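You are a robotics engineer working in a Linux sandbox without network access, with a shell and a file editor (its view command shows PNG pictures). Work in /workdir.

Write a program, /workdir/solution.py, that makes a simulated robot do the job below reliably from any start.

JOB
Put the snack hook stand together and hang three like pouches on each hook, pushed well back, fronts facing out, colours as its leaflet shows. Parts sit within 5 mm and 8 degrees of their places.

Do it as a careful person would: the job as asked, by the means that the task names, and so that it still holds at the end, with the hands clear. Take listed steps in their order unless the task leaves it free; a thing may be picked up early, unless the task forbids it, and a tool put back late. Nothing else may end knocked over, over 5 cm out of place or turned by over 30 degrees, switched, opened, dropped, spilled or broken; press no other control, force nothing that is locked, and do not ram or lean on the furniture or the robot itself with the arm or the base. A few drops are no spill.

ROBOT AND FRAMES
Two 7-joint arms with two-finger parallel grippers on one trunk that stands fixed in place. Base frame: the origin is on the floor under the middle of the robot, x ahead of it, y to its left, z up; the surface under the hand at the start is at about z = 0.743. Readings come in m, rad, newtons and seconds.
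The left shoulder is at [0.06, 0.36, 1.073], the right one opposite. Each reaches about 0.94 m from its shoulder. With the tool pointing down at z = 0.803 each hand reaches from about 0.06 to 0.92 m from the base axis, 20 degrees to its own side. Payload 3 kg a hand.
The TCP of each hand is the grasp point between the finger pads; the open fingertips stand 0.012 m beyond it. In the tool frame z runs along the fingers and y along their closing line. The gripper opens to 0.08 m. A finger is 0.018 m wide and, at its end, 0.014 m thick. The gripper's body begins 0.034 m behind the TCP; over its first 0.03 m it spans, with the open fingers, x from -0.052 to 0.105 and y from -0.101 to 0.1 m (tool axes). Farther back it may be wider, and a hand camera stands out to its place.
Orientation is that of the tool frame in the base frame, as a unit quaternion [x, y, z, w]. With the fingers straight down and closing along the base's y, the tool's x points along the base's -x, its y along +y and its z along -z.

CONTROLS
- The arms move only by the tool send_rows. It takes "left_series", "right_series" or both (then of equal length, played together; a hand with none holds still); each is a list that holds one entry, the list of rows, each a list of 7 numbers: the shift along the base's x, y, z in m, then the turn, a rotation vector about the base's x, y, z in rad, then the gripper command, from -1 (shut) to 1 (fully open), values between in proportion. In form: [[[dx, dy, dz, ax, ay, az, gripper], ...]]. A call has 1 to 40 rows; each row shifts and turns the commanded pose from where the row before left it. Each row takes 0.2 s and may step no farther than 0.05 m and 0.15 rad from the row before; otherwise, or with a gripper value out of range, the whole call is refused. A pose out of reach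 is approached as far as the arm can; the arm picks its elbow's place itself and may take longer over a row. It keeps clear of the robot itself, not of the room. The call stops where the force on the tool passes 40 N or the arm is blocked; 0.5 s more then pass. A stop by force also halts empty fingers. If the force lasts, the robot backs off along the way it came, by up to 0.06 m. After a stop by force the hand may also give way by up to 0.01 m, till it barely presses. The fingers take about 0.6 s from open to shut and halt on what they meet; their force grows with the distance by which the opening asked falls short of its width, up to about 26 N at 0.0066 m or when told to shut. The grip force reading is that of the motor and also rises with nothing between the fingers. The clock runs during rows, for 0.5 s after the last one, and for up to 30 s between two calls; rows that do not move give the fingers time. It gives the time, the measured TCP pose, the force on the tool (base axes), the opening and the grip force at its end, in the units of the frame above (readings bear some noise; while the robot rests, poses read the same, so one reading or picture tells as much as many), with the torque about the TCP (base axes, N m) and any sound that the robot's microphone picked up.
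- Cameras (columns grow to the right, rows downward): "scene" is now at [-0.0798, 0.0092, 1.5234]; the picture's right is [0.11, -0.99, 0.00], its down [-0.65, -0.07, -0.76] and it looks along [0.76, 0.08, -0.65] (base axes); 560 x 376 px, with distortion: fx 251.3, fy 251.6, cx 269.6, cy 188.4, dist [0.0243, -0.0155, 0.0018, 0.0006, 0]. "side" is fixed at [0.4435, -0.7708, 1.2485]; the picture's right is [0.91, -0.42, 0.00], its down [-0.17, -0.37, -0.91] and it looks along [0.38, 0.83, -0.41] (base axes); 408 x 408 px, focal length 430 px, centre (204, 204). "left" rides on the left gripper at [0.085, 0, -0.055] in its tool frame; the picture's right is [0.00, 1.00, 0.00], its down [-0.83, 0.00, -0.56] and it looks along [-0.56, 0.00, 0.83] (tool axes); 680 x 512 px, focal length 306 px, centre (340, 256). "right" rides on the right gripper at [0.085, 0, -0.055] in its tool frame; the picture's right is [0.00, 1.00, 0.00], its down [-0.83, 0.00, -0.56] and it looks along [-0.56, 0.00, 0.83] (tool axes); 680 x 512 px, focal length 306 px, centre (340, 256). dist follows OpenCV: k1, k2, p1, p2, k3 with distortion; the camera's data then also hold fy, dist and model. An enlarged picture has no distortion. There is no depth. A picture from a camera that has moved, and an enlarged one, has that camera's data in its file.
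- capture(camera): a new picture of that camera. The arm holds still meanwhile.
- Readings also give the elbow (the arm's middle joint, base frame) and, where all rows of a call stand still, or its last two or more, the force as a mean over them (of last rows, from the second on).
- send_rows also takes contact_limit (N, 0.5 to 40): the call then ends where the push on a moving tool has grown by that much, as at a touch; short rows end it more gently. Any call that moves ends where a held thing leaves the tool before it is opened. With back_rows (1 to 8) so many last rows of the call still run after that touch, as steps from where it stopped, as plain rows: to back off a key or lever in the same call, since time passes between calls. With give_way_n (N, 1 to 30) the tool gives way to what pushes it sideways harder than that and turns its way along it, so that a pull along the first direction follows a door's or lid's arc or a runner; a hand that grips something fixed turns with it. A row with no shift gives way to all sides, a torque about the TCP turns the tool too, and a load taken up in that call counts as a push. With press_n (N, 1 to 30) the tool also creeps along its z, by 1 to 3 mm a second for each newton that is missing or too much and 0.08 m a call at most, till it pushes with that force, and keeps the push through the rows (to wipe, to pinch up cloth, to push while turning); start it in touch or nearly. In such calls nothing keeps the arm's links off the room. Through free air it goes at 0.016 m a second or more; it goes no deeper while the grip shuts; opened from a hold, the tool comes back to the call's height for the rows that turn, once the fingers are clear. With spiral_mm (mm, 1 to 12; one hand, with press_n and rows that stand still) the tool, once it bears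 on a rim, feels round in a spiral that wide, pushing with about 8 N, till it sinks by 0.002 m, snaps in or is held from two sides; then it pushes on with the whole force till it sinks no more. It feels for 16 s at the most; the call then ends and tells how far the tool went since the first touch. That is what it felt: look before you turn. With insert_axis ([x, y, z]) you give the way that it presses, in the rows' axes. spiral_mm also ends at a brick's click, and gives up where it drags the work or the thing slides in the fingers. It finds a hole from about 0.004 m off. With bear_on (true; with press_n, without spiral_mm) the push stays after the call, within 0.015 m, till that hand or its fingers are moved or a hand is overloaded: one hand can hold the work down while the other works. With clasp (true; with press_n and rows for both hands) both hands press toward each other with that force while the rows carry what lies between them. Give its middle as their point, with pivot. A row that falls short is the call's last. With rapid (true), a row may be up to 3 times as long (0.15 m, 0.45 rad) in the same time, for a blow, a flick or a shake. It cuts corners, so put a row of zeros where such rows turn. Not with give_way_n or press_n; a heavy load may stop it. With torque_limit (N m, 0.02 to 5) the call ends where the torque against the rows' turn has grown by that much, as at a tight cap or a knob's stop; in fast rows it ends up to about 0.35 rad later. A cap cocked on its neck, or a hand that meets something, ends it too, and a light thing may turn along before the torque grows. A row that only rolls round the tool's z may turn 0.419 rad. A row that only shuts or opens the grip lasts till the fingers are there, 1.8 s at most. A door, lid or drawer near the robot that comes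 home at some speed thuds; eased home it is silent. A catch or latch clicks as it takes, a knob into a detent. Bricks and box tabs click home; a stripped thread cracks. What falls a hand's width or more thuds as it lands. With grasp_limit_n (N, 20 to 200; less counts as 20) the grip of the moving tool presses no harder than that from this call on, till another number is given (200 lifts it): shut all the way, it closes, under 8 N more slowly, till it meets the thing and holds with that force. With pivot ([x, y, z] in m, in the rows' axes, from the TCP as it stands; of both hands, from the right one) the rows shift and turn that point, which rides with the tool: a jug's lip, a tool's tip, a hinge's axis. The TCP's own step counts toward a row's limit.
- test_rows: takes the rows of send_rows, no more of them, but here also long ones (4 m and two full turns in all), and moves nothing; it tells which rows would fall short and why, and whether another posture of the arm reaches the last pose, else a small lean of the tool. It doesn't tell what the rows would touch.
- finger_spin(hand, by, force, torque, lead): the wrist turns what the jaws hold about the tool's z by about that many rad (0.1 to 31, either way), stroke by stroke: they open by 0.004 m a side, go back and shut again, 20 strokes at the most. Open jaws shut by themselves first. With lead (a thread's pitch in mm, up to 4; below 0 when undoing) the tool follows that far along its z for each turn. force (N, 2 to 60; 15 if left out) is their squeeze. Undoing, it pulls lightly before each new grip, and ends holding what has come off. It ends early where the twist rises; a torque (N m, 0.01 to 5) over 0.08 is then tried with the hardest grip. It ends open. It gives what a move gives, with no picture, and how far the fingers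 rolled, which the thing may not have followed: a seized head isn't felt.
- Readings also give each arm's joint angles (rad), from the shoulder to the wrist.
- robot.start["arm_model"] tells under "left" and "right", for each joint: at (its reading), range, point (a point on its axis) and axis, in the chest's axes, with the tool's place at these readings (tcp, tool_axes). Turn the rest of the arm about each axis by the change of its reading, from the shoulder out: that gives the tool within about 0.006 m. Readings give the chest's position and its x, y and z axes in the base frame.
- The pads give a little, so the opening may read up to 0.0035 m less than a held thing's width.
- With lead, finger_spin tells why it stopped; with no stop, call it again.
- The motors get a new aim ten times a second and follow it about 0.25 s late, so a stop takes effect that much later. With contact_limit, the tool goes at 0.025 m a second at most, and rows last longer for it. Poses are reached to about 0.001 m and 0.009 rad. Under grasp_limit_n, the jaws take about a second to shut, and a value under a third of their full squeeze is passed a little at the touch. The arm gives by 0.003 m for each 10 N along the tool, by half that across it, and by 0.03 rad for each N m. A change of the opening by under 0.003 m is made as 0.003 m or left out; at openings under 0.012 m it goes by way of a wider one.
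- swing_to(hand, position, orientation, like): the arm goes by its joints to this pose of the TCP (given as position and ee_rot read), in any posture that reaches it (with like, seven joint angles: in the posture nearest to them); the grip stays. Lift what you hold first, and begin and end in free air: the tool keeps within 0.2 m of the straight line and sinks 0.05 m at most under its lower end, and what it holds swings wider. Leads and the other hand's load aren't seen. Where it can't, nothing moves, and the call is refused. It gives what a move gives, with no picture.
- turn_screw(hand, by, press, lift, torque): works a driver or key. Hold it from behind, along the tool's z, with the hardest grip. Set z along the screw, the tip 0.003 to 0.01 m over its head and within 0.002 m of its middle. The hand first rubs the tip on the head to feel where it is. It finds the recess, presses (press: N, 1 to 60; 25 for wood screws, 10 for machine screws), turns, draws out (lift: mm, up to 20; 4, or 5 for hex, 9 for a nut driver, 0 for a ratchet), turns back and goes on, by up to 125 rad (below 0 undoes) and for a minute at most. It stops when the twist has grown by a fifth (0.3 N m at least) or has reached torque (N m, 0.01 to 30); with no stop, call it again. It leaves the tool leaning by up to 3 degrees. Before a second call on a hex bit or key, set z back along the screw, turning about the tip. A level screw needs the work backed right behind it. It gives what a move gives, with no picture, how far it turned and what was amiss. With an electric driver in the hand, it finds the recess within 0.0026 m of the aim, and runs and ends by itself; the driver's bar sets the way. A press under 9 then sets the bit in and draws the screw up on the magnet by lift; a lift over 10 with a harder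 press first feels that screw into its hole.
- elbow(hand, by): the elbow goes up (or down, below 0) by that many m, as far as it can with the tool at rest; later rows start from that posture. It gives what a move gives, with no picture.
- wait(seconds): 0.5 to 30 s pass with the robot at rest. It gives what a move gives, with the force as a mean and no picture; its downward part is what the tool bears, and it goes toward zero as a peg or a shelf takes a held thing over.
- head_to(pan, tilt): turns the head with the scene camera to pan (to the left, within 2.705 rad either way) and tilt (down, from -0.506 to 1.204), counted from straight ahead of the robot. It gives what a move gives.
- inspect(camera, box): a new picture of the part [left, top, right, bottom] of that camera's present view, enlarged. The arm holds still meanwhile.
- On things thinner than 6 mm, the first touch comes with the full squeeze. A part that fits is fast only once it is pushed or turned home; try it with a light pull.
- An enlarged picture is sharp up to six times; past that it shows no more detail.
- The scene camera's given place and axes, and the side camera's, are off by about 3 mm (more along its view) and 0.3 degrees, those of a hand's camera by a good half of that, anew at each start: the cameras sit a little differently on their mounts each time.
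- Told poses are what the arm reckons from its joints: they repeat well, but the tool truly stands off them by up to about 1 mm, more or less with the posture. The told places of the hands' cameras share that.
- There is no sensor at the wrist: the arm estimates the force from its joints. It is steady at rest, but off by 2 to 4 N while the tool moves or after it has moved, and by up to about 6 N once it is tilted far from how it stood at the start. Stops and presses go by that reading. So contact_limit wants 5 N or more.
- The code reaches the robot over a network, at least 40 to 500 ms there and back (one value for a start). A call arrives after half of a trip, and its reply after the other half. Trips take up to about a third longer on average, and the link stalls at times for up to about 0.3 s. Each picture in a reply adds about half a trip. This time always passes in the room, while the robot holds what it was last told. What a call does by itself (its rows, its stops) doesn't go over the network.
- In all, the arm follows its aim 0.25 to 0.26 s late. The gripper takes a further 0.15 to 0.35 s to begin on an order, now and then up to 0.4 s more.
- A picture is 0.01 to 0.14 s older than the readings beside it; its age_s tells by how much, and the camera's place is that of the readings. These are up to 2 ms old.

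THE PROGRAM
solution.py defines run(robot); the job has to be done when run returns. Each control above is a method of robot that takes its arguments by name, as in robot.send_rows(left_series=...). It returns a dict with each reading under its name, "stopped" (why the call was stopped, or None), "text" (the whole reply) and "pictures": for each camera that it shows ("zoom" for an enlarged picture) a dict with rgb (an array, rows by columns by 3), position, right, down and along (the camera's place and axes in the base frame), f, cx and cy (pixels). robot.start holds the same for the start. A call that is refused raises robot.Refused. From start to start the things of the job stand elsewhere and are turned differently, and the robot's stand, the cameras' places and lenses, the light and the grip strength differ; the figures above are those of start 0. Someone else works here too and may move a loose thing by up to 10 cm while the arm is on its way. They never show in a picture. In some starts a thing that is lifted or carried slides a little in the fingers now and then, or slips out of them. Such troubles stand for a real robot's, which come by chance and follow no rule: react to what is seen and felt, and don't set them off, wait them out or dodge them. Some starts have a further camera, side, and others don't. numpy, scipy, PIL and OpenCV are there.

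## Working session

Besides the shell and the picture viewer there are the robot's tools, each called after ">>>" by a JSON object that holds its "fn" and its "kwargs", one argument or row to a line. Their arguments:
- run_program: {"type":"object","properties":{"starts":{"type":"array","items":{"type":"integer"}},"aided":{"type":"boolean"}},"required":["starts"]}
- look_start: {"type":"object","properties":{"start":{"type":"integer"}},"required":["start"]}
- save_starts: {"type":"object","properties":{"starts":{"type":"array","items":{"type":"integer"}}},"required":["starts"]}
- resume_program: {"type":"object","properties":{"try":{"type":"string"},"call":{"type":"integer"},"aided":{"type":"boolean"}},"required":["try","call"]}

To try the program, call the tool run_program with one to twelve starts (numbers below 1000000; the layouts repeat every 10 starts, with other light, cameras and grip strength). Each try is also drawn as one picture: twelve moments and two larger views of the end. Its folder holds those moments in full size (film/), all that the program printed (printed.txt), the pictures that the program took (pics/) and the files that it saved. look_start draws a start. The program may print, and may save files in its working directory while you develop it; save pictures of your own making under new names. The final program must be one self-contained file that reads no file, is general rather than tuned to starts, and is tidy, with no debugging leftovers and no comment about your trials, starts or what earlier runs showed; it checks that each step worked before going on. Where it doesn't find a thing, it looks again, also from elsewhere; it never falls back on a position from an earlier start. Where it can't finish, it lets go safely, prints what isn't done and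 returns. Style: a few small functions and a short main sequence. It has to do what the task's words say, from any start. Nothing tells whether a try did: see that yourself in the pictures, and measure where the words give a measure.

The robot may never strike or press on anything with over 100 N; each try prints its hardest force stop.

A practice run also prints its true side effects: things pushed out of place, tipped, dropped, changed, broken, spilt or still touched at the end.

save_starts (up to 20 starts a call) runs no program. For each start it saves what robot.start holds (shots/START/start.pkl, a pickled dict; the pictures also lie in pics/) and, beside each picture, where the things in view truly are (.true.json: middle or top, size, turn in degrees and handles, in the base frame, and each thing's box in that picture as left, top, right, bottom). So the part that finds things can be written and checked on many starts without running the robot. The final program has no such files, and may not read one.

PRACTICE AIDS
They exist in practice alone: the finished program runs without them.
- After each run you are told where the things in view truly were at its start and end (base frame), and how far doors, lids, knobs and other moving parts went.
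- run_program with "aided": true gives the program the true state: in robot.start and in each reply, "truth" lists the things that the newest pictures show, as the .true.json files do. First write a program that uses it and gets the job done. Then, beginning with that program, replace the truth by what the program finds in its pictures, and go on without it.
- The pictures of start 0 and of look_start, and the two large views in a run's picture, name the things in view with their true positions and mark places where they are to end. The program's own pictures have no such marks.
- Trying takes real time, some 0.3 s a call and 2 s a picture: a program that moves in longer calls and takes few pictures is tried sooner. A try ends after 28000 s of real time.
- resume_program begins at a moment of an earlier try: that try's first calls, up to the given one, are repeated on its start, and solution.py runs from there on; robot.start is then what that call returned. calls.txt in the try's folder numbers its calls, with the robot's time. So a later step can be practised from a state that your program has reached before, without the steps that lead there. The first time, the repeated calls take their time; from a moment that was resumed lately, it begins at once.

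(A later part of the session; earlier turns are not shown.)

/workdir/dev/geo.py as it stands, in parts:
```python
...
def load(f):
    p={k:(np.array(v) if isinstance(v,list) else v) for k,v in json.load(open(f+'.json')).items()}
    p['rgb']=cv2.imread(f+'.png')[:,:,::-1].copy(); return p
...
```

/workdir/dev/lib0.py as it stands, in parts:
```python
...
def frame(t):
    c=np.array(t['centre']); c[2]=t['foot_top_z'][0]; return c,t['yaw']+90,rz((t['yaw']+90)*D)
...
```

View /workdir/v/a.png

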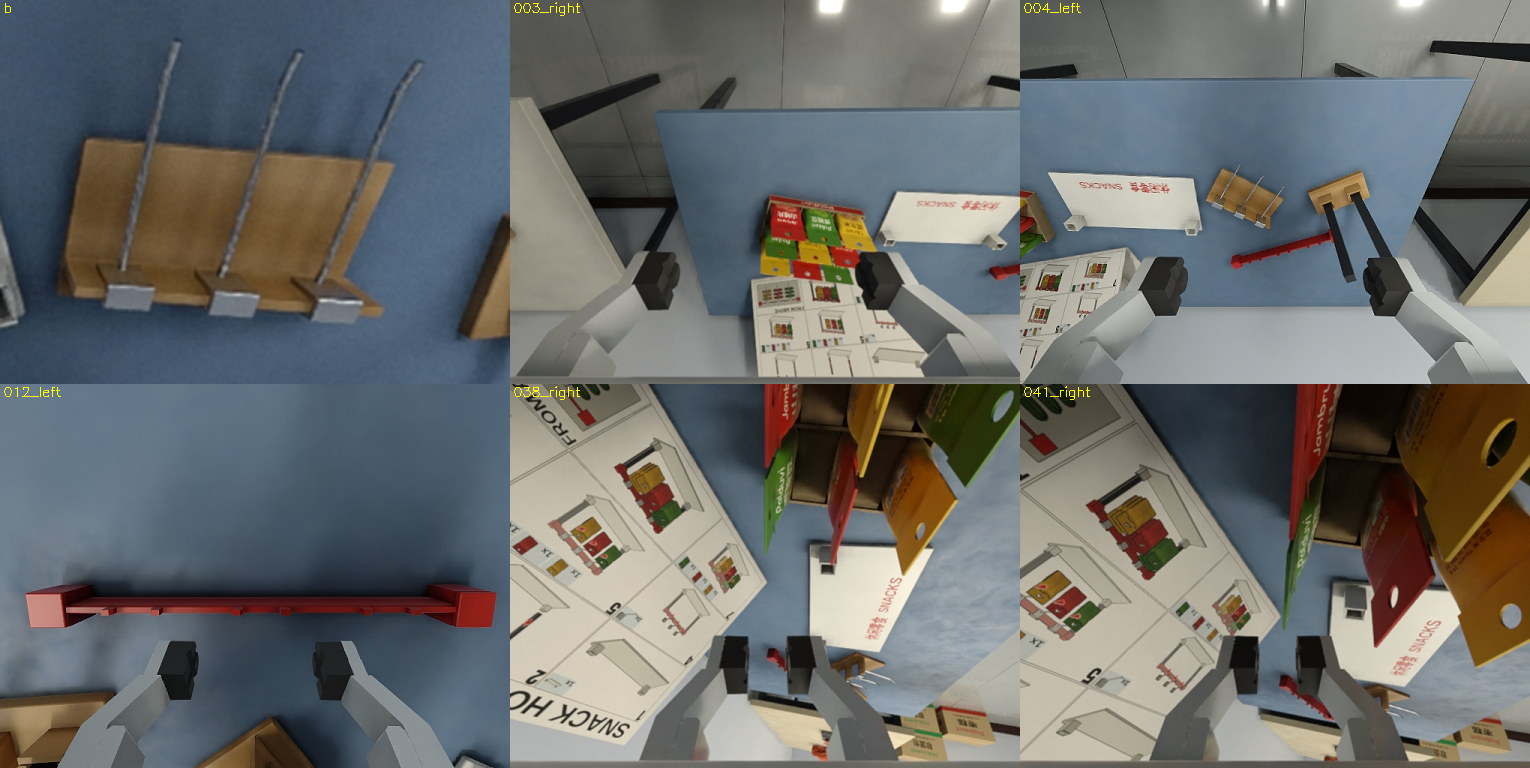

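```bash
mkdir -p /workdir/src && cd /workdir && cat > src/a_head.py <<'E'
"""Builds the snack hook stand and hangs three like pouches on each of its hooks.

Lengths are in mm and angles in degrees. A pose is a 4 x 4 matrix in the base frame.
A thing's own x axis points away from the robot, its y to the left and its z up.
"""
import cv2
import numpy as np
from numpy.linalg import inv, norm
from scipy.spatial.transform import Rotation


class Trouble(Exception):
    """A step did not work."""


# ---------------------------------------------------------------- poses

def at(x=0.0, y=0.0, z=0.0, yaw=0.0, pitch=0.0, roll=0.0):
    pose = np.eye(4)
    pose[:3, :3] = Rotation.from_euler("ZYX", [yaw, pitch, roll], degrees=True).as_matrix()
    pose[:3, 3] = x, y, z
    return pose


def spot(pose):
    return pose[:3, 3]


def yaw_of(pose):
    return np.degrees(np.arctan2(-pose[0, 1], pose[1, 1]))


def level(pose):
    return at(*spot(pose), yaw_of(pose))


def carry(pose, points):
    return np.asarray(points) @ pose[:3, :3].T + spot(pose)


def turn_between(start, end):
    return Rotation.from_matrix(end[:3, :3] @ start[:3, :3].T).as_rotvec()


def near(one, other, distance, angle):
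    return (norm(spot(one) - spot(other)) <= distance
            and np.degrees(norm(turn_between(one, other))) <= angle)

E
cat > src/b_see.py <<'E'

# ---------------------------------------------------------------- shapes

class Shape:
    """A thing's tint and its body as boxes: middle x, y, z, then half sizes."""

    def __init__(self, name, tint, boxes, hole=0):
        self.name, self.tint, self.boxes, self.hole = name, tint, np.array(boxes, float), hole

    def outline(self, width, count, eye=None):
        """Pairs of points just inside and outside the edges; given an eye, of the silhouette."""
        rng = np.random.default_rng(0)
        share = self.boxes[:, 3:].ravel() ** 0.8
        box, axis = np.divmod(rng.choice(share.size, count, p=share / share.sum()), 3)
        middle, half, along = self.boxes[box, :3], self.boxes[box, 3:], np.eye(3)[axis]
        out = rng.choice([-1, 1], (count, 3)) * (1 - along)
        edge = middle + half * (out + along * rng.uniform(-0.9, 0.9, (count, 1)))
        step = width * rng.uniform(0.2, 1, (count, 1))
        pairs = np.array([edge - np.minimum(step, half) * out, edge + step * out])
        if eye is not None:
            pairs = pairs[:, ~self.hides(eye, edge + 0.2 * out, np.inf)]
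        if self.hole:
            angle = np.linspace(0, 2 * np.pi, count // 8, endpoint=False)
            ring = np.column_stack([0 * angle, np.cos(angle), np.sin(angle)])
            step = np.minimum(step[:len(ring)], self.hole)
            pairs = np.hstack([pairs, [ring * (self.hole + step), ring * (self.hole - step)]])
        return pairs

    def hides(self, eye, points, depth=1.0):
        """Which rays from the eye through the points meet the body within that depth."""
        rays = (points - eye)[:, None] + 1e-9
        middle, half = (self.boxes[:, :3] - eye) / rays, self.boxes[:, 3:] / abs(rays)
        enter, leave = (middle - half).max(2), (middle + half).min(2)
        return ((enter < leave) & (enter < depth) & (leave > 0)).any(1)


def pads(opening):
    return Shape("pads", "black", [(0, s * (opening / 2 + 5.2), 2.9, 8.7, 5.2, 9.2) for s in (-1, 1)])


def gripper(opening):
    fingers = [(0, s * (opening / 2 + y), z, 11, half_y, half_z) for s in (-1, 1)
               for y, z, half_y, half_z in ((7.5, 3, 8.5, 10.5), (18, -21, 10, 14))]
    return Shape("gripper", None, fingers + [(0, 0, -70, 26, 102, 36)])


SOCKETS = (-135, 135)
SEATS = (80, 0, -80)
BASE = Shape("base", "grey", [(0, 0, 4, 75, 150, 4)] + [(50, y, 23, 11.5, 11.5, 15) for y in SOCKETS])
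UPRIGHT = Shape("upright", "black", [(0, 0, 100, 8, 8, 100)])
BAR = Shape("bar", "red", [(0, 0, 13, 2.5, 124, 13)]
            + [(0, y, 13.75, 11.5, 11.5, 13.75) for y in SOCKETS]
            + [(0, y + lug, 29, 2.5, 2, 3) for y in SEATS for lug in (-15.5, 15.5)])
HOOK = Shape("hook", "grey", [(0, 0, 8, 5.75, 11, 14), (-49.5, 0, 0, 44, 1.6, 1.6)]
             + [(-93 - x, 0, 0.4 * x, 2.1, 1.6, 1.4) for x in (2.1, 6.3, 10.4)])
POUCHES = {tint: Shape(tint + " pouch", tint, [(0, 0, -43, 1, 33, 57)], hole=6)
           for tint in ("green", "red", "yellow")}


# ---------------------------------------------------------------- seeing

HUES = {"red": (358, 18, 0.15), "yellow": (45, 18, 0.45), "green": (105, 40, 0.2), "wood": (32, 16, 0.25)}


def ramp(value, low, high):
    return np.clip((value - low) / (high - low), 0, 1)


class View:
    """A picture with its camera's pose, and the (shape, pose) screens that hide parts of it."""

    def __init__(self, picture, shift=0.0, white=1.0, screens=()):
        self.rgb = (picture["rgb"] / white).astype(np.float32)
        self.eye = 1000 * np.array(picture["position"]) + shift
        self.axes = np.column_stack([picture[key] for key in ("right", "down", "along")])
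        self.focal, self.centre = picture["f"], np.array([picture["cx"], picture["cy"]])
        self.size = np.array(self.rgb.shape[1::-1])
        self.screens, self.tints = screens, {}

    def pixels(self, points):
        seen = (points - self.eye) @ self.axes
        return seen[..., :2] * self.focal / np.maximum(seen[..., 2:], 1) + self.centre

    def shows(self, points):
        shown = (abs(self.pixels(points) - self.size / 2) < self.size / 2 - 2).all(1)
        for shape, pose in self.screens:
            shown &= ~shape.hides(carry(inv(pose), self.eye), carry(inv(pose), points))
        return shown

    def read(self, image, points):
        where = (self.pixels(points) - 0.5).astype(np.float32)
        return cv2.remap(image, where, None, cv2.INTER_LINEAR, borderMode=cv2.BORDER_REPLICATE)

    def tint(self, name):
        """How well each pixel has that tint, from 0 to 1."""
        if name not in self.tints:
            hue, strength, light = cv2.split(cv2.cvtColor(self.rgb + 2, cv2.COLOR_RGB2HSV))
            dark = ramp(light / np.median(light), 0.75, 0.4)
            if name == "black":
                match = dark * ramp(strength, 0.6, 0.4)
            elif name == "grey":
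                match = (1 - dark) * ramp(strength, 0.3, 0.1)
            else:
                middle, span, least = HUES[name]
                off = abs((hue - middle + 180) % 360 - 180)
                match = ramp(off, span, 0.6 * span) * ramp(strength, least, least + 0.25)
            self.tints[name] = match.astype(np.float32)
        return self.tints[name]


def match(shape, poses, view, pairs):
    """For each pose, the sum over the pairs of how the tint falls off from inside to outside."""
    points = pairs.reshape(-1, 3) @ poses[:, :3, :3].transpose(0, 2, 1) + poses[:, None, :3, 3]
    inner, outer = np.split(view.read(view.tint(shape.tint), points), 2, axis=1)
    return (inner - outer).sum(1)


def around(guess, steps):
    """Poses at these steps (x, y, z, then turns about x, y, z) from the guess, in its own axes."""
    moves = np.tile(np.eye(4), (len(steps), 1, 1))
    moves[:, :3, :3] = Rotation.from_rotvec(steps[:, 3:], degrees=True).as_matrix()
    moves[:, :3, 3] = steps[:, :3]
    return guess @ moves


def fit(shape, guess, views, doubt):
    """The pose near the guess whose silhouette suits the views best, and how well (0 to 1)."""
    rng = np.random.default_rng(0)
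    doubt = np.array(doubt, float)
    grain = min(norm(view.eye - spot(guess)) / view.focal for view in views)
    best, scatter = np.zeros(6), np.eye(6)
    for width in np.geomspace(max(1.5 * doubt[:3].max(), 3 * grain), max(0.8, 2 * grain), 3):
        pose, sights = around(guess, best[None] * doubt)[0], []
        for view in views:
            pairs = shape.outline(width, 700, carry(inv(pose), view.eye))
            pairs = pairs[:, view.shows(carry(pose, pairs[0])) & view.shows(carry(pose, pairs[1]))]
            sights += [(view, pairs)] * (pairs.size > 0)
        count = sum(pairs.shape[1] for _, pairs in sights)
        if count < 20:
            return guess, 0.0
        for _ in range(4):
            tries = rng.multivariate_normal(best, scatter, 600)
            poses = around(guess, tries * doubt)
            scores = sum(match(shape, poses, *sight) for sight in sights) / count
            elite = np.argsort(0.004 * (tries ** 2).sum(1) - scores)[:40]
            best, scatter = tries[elite[:15]].mean(0), 1.5 * np.cov(tries[elite].T) + 1e-4 * np.eye(6)
        scatter = 4 * scatter
    return around(guess, best[None] * doubt)[0], float(scores[elite[0]])


def search(shape, views, grid, count=1):
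    """The best distinct fits of a standing thing, from a grid of x, y, z and yaw."""
    steps = np.array(np.meshgrid(*grid[:3], 0, 0, grid[3])).reshape(6, -1).T.astype(float)
    poses, pairs = around(np.eye(4), steps), shape.outline(1.2 * np.diff(grid[0])[0], 160)
    scores = np.concatenate([sum(match(shape, poses[i:i + 4000], view, pairs) for view in views)
                             for i in range(0, len(poses), 4000)])
    fits = []
    for _ in range(count + 4):
        guess = poses[scores.argmax()]
        scores[norm(steps[:, :3] - spot(guess), axis=1) < 30] = -np.inf
        fits.append(fit(shape, guess, views, (6, 6, 0, 0, 0, 5)))
    found = []
    for pose, score in sorted(fits, key=lambda item: -item[1]):
        if not any(near(pose, other, 25, 180) for other, _ in found):
            found.append((pose, score))
    return found

E
cat > dev/tools.py <<'E'
import sys,json,pickle,glob,time
exec(open('/workdir/src/a_head.py').read()+open('/workdir/src/b_see.py').read())
np.set_printoptions(precision=2,suppress=True,linewidth=170)
def loadpic(f):
    p=json.load(open(f+'.json')); p['rgb']=cv2.imread(f+'.png')[:,:,::-1].copy(); return p
def toolpose(d,h):
    T=np.eye(4); T[:3,:3]=Rotation.from_quat(d[h+'_ee_rot']).as_matrix(); T[:3,3]=1000*np.array(d[h+'_position']); return T
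def six(T): return np.r_[spot(T),Rotation.from_matrix(T[:3,:3]).as_euler('ZYX',degrees=True)]
def draw(view,items,scale=1,crop=None):
    im=np.clip(view.rgb,0,255).astype(np.uint8)[:,:,::-1].copy()
    im=cv2.resize(im,None,fx=scale,fy=scale,interpolation=cv2.INTER_CUBIC); U=[]
    for shape,pose,col in items:
        p=shape.outline(0.01,1500,carry(inv(pose),view.eye))[0]; P=carry(pose,p); P=P[view.shows(P)]
        u=view.pixels(P)*scale; U.append(u)
        for x,y in u.astype(int): im[y,x]=col
    if crop:
        U=np.vstack(U)
        if len(U):
            c=(U.min(0)+U.max(0))/2; r=max((U.max(0)-U.min(0))/crop)*1.15/2*np.array(crop)
            a=np.maximum(c-r,0).astype(int); b=(c+r).astype(int); im=im[a[1]:b[1]+1,a[0]:b[0]+1]
        k=min(crop[0]/im.shape[1],crop[1]/im.shape[0]); im=cv2.resize(im,None,fx=k,fy=k,interpolation=cv2.INTER_AREA)
        o=np.zeros((crop[1],crop[0],3),np.uint8); o[:im.shape[0],:im.shape[1]]=im[:crop[1],:crop[0]]; im=o
    return im
def sheet(ims,cols,out='/workdir/v/a.png'):
    ims=list(ims); ims+=[ims[0]*0]*(-len(ims)%cols)
    cv2.imwrite(out,np.vstack([np.hstack(ims[i:i+cols]) for i in range(0,len(ims),cols)]))
E
cat > t4.py <<'E'
exec(open('/workdir/dev/tools.py').read())
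out={'left':[],'right':[]}; ims=[]
t=time.time()
for s in range(20):
    d=pickle.load(open(f'shots/{s}/start.pkl','rb'))
    for h in out:
        v=View(d['pictures'][h]); T=toolpose(d,h); sh=pads(1000*d[h+'_grip_width'])
        P,sc=fit(sh,T,[v],(2,2,2,0,0,0))
        cam=carry(inv(P),v.eye); out[h].append(np.r_[cam,sc])
        if s in(0,7): ims.append(draw(v,[(sh,P,(0,255,0))],4)[1300:1760,560:2160])
for h in out: a=np.array(out[h]); print(h,a.T,a.mean(0),a.std(0))
print((time.time()-t)/40); sheet(ims[:3:2],1)
E
python t4.py
```

```text
left [[ 84.45  86.03  83.65  85.5   87.62  89.5   85.41  84.24  87.24  85.34  82.94  86.16  87.3   85.05  85.99  85.9   88.4   87.33  88.3   86.72]
 [  0.2    0.06   1.68   0.34  -0.72  -1.72   0.54  -0.07   1.12  -0.38   1.26   0.77   1.86  -1.28  -0.08   0.84  -0.78   0.78   0.11   0.65]
 [-56.24 -55.64 -53.61 -54.91 -56.97 -57.39 -53.78 -54.47 -54.82 -52.47 -53.95 -56.2  -58.   -53.64 -58.2  -59.97 -59.98 -58.35 -55.6  -55.95]
 [  0.35   0.44   0.39   0.46   0.4    0.36   0.48   0.44   0.4    0.41   0.42   0.42   0.38   0.36   0.39   0.43   0.35   0.37   0.45   0.41]] [ 86.15   0.26 -56.01   0.41] [1.63 0.91 2.09 0.04]
right [[ 87.03  84.9   87.77  87.5   84.68  87.16  85.16  85.82  87.15  87.85  87.63  84.26  88.29  84.67  84.36  84.86  87.28  86.43  86.84  85.64]
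 [  0.33  -1.17  -1.47   1.66  -0.22  -1.    -0.19  -0.6    1.39   0.55   0.18  -0.69  -1.89  -0.89   0.02  -1.35   1.87  -0.96  -0.2   -0.09]
 [-55.13 -57.64 -58.48 -57.63 -54.19 -54.93 -55.42 -55.09 -57.49 -56.61 -56.47 -53.93 -56.01 -54.8  -53.65 -56.75 -54.08 -56.51 -55.1  -55.64]
 [  0.46   0.42   0.41   0.34   0.42   0.43   0.4    0.41   0.41   0.41   0.25   0.38   0.45   0.39   0.45   0.36   0.46   0.46   0.35   0.46]] [ 86.26  -0.24 -55.78   0.41] [1.31 1.   1.35 0.05]
0.264126843214035
```

View /workdir/v/a.png

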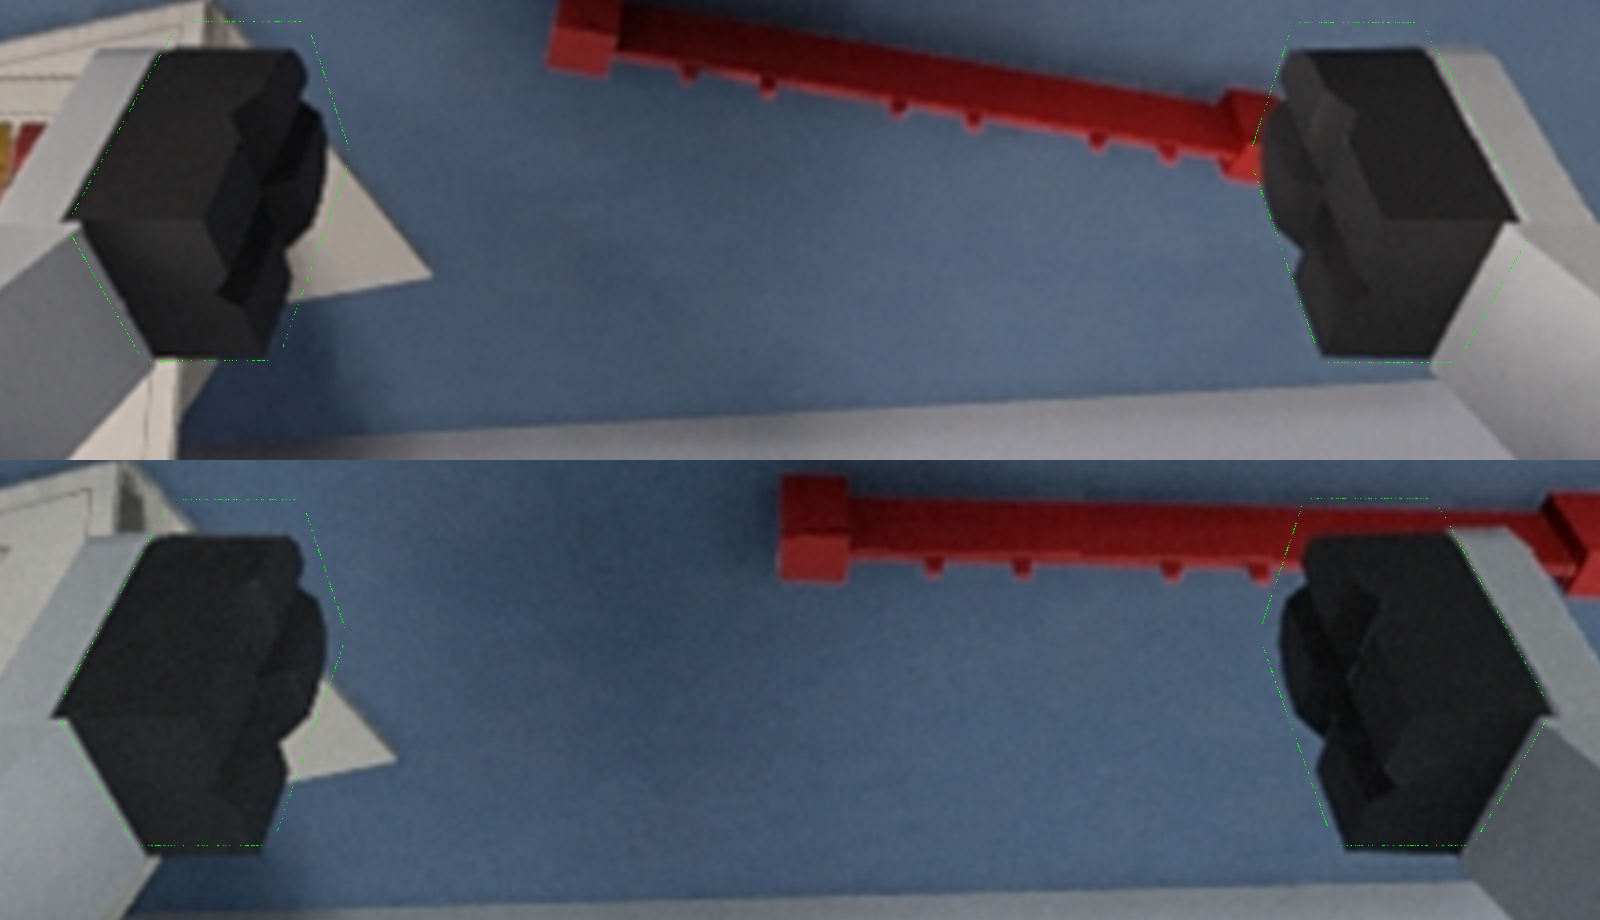

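```bash
cd /workdir && cat > t5.py <<'E'
exec(open('/workdir/dev/tools.py').read())
from scipy.optimize import minimize
V=[]
for s in range(20):
    d=pickle.load(open(f'shots/{s}/start.pkl','rb'))
    for h in('left','right'): V.append((View(d['pictures'][h]),toolpose(d,h),1000*d[h+'_grip_width']))
print([v[2] for v in V][:8])
def mk(q,w=80): return Shape('p','black',[(0,s*(w/2+(q[1]+q[2])/2),(q[3]+q[4])/2,q[0],(q[2]-q[1])/2,(q[4]-q[3])/2) for s in(-1,1)])
q=np.array([8.5,0.3,9.8,-6,9.3])
for it in range(5):
    P=[fit(mk(q),T,[v],(2,2,2,0,0,0)) for v,T,w in V]
    cams=np.array([carry(inv(p),v.eye) for (p,_),(v,_,_) in zip(P,V)])
    print(q,cams[::2].mean(0),cams[1::2].mean(0),cams.std(0),np.mean([s for _,s in P]),np.min([s for _,s in P]))
    off=cams.mean(0)-[85,0,-55]; 
    Ps=[p@at(0,0,off[2]) for p,_ in P]; q[3:]-=off[2]
    def cost(q):
        pr=mk(q).outline(0.8,1500,np.array([85.,0,-55]))
        return -np.mean([match(mk(q),p[None],v,pr)[0] for p,(v,_,_) in zip(Ps,V)])/pr.shape[1]
    q=minimize(cost,q,method='Nelder-Mead',options=dict(initial_simplex=np.vstack([q,q+0.4*np.eye(5)]),xatol=0.02,fatol=1e-4)).x
sheet([draw(V[i][0],[(mk(q),Ps[i],(0,255,0))],4)[1300:1760,560:2160] for i in(14,21)],1)
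E
python t5.py
```

```text
[80.0, 80.0, 80.10000000000001, 80.10000000000001, 80.0, 80.0, 80.0, 80.0]
[ 8.5  0.3  9.8 -6.   9.3] [ 85.88   0.22 -56.46] [ 86.03  -0.21 -55.76] [1.57 1.   1.96] 0.784498481452465 0.6721863150596619
[ 8.86  0.35  9.69 -4.87 10.03] [ 85.85   0.16 -55.34] [ 85.99  -0.25 -54.67] [1.57 1.   1.95] 0.7889367505908013 0.6874224543571472
[ 8.86  0.35  9.69 -4.86 10.04] [ 85.85   0.16 -55.33] [ 85.99  -0.25 -54.66] [1.57 1.   1.95] 0.7889519587159157 0.6868643760681152
[ 8.86  0.34  9.67 -4.88 10.01] [ 85.83   0.16 -55.34] [ 85.97  -0.25 -54.68] [1.57 1.   1.95] 0.78906030356884 0.6877530813217163
[ 8.86  0.34  9.67 -4.87 10.02] [ 85.83   0.16 -55.34] [ 85.97  -0.25 -54.67] [1.58 1.   1.95] 0.789019824564457 0.6879676580429077
```

View /workdir/v/a.png

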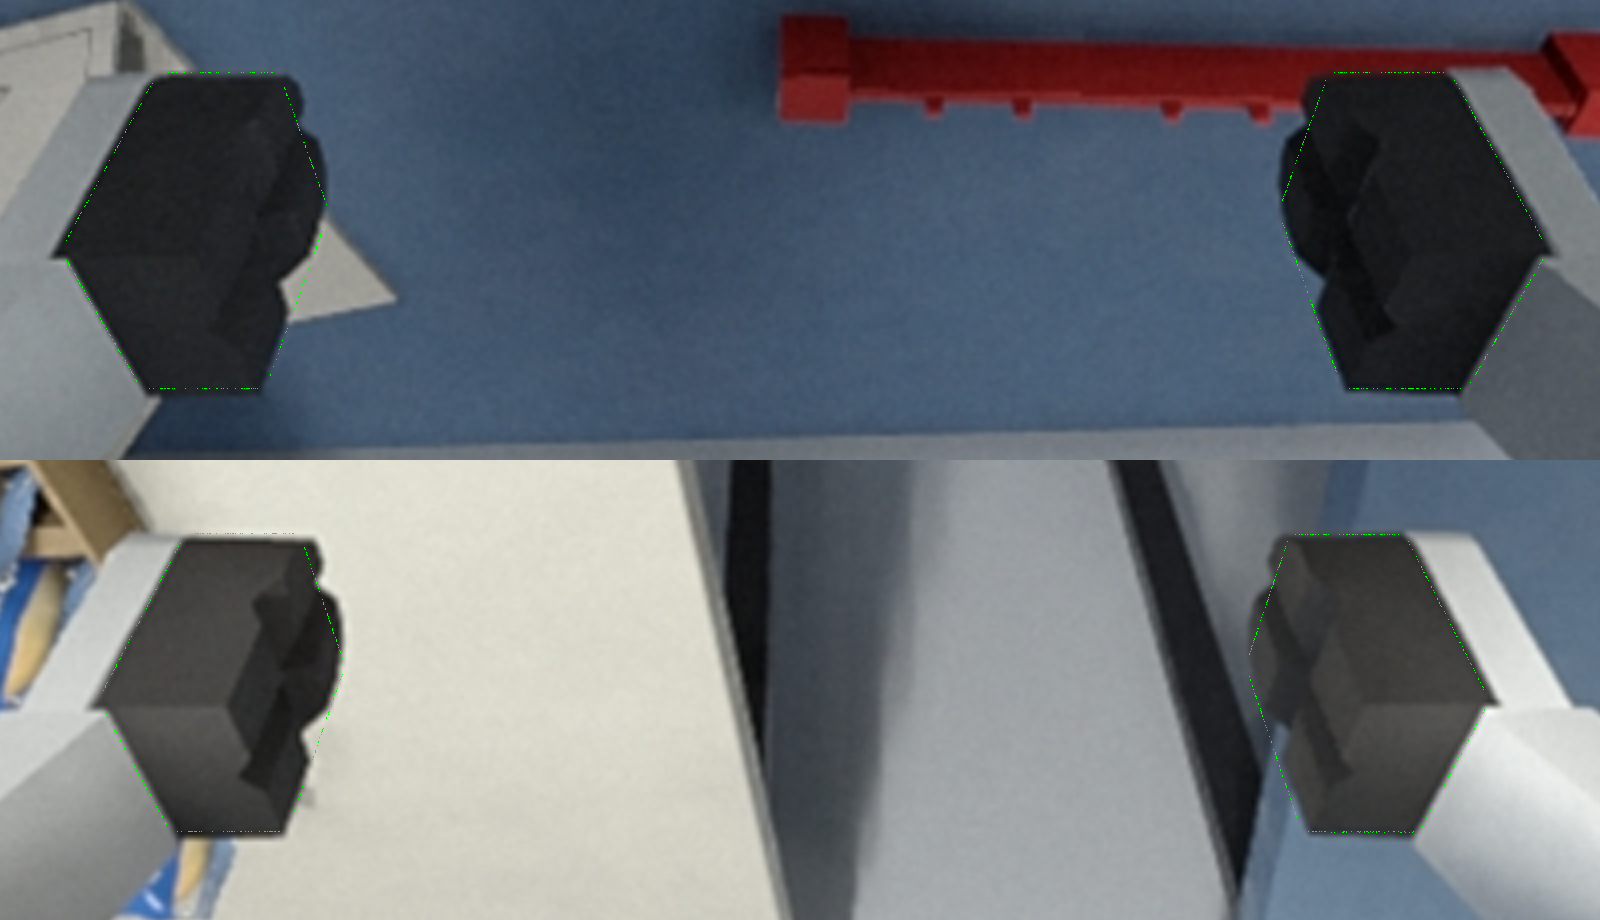

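```bash
cd /workdir && sed -i 's/(0, s \* (opening \/ 2 + 5.2), 2.9, 8.7, 5.2, 9.2)/(-0.6, s * (opening \/ 2 + 5), 2.55, 8.85, 4.67, 7.45)/' src/b_see.py && cat > t6.py <<'E'
exec(open('/workdir/dev/tools.py').read())
for s in range(20):
    d=pickle.load(open(f'shots/{s}/start.pkl','rb'))
    T=[t for f in glob.glob(f'shots/{s}/pics/*.true.json') for t in json.load(open(f))['things']]
    b=[t for t in T if 'base' in t['name']][0]; B=at(b['centre'][0]*1e3,b['centre'][1]*1e3,b['foot_top_z'][0]*1e3,b['yaw']+90)
    h='left'; v=View(d['pictures'][h]); P=toolpose(d,h)
    g=lambda T,p:np.median(v.read(v.rgb,carry(T,p)[None])[0],0)
    f=g(P,[(9,k*y,z) for k in(-1,1) for y,z in((52,0),(52,4),(57,-18),(59,-22))])
    w=g(B,[(x,y,8) for x in(0,30) for y in(-80,-40,0,40,80)]); t=g(B,[(-100,y,0) for y in(-80,-40,0,40,80)])
    print(s,'finger',f/f.mean(),int(f.mean()),'base/f',w/f/(w/f).mean(),int(w.mean()),'table/f',t/f/(t/f).max(),int(t.max()),'med',np.median(v.rgb.max(2)),'pad',g(P,[(9,k*45,2) for k in(-1,1)]))
E
python t6.py
```

```text
0 finger [1.01 0.99 1.  ] 128 base/f [1.02 1.01 0.97] 164 table/f [0.69 0.84 1.  ] 124 med 123.0 pad [36.92 35.54 35.96]
1 finger [1.   1.02 0.98] 149 base/f [1.02 1.   0.98] 186 table/f [0.7  0.84 1.  ] 128 med 127.0 pad [38.73 38.12 34.82]
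2 finger [0.98 1.01 1.01] 150 base/f [1.02 1.   0.98] 175 table/f [0.69 0.84 1.  ] 130 med 138.0 pad [47.93 47.96 46.09]
3 finger [0.96 1.   1.04] 145 base/f [1.03 1.   0.97] 169 table/f [0.68 0.83 1.  ] 120 med 124.0 pad [34.88 36.97 39.98]
4 finger [0.97 1.02 1.01] 142 base/f [1.03 1.   0.97] 168 table/f [0.7  0.86 1.  ] 109 med 120.0 pad [34.83 36.4  37.37]
5 finger [1.12 0.98 0.9 ] 142 base/f [1.02 1.   0.97] 152 table/f [0.69 0.82 1.  ] 100 med 111.0 pad [42.19 34.56 30.69]
6 finger [1.04 1.01 0.95] 155 base/f [1.02 1.   0.98] 175 table/f [0.67 0.82 1.  ] 107 med 125.0 pad [47.06 43.95 38.48]
7 finger [0.96 1.   1.04] 123 base/f [1.04 1.   0.96] 165 table/f [0.73 0.87 1.  ] 126 med 120.0 pad [30.24 30.98 32.28]
8 finger [0.98 0.99 1.03] 160 base/f [1.03 1.   0.97] 202 table/f [0.7  0.84 1.  ] 144 med 144.0 pad [44.02 43.96 46.35]
9 finger [0.96 1.01 1.04] 173 base/f [1.03 1.   0.97] 212 table/f [0.69 0.83 1.  ] 155 med 156.0 pad [43.17 45.45 47.55]
10 finger [0.98 1.   1.02] 169 base/f [1.04 1.   0.96] 237 table/f [0.74 0.86 1.  ] 165 med 168.0 pad [65.54 64.78 64.31]
11 finger [1.02 1.01 0.97] 162 base/f [1.02 1.   0.98] 189 table/f [0.68 0.83 1.  ] 125 med 141.0 pad [52.66 50.34 47.98]
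12 finger [0.92 1.01 1.06] 131 base/f [1.03 1.   0.97] 192 table/f [0.69 0.84 1.  ] 147 med 143.0 pad [35.73 38.87 40.8 ]
13 finger [1.04 1.01 0.95] 161 base/f [1.02 1.   0.98] 172 table/f [0.7  0.83 1.  ] 109 med 134.0 pad [46.13 43.22 39.4 ]
14 finger [0.99 1.   1.  ] 181 base/f [1.02 1.   0.98] 188 table/f [0.68 0.82 1.  ] 130 med 145.0 pad [53.31 54.29 54.29]
15 finger [0.98 1.01 1.01] 187 base/f [1.03 1.   0.97] 224 table/f [0.68 0.83 1.  ] 154 med 160.0 pad [56.81 58.11 56.76]
16 finger [0.95 1.   1.05] 192 base/f [1.02 1.   0.98] 209 table/f [0.67 0.83 1.  ] 160 med 161.0 pad [51.49 54.59 59.08]
17 finger [0.96 1.   1.04] 149 base/f [1.03 1.   0.97] 180 table/f [0.72 0.84 1.  ] 133 med 131.0 pad [38.51 40.08 42.51]
18 finger [0.99 1.   1.01] 168 base/f [1.02 1.   0.97] 192 table/f [0.68 0.82 1.  ] 133 med 142.0 pad [44.4  44.94 46.16]
19 finger [0.98 1.01 1.01] 179 base/f [1.02 1.   0.98] 201 table/f [0.68 0.83 1.  ] 144 med 153.0 pad [51.53 52.48 51.56]
```

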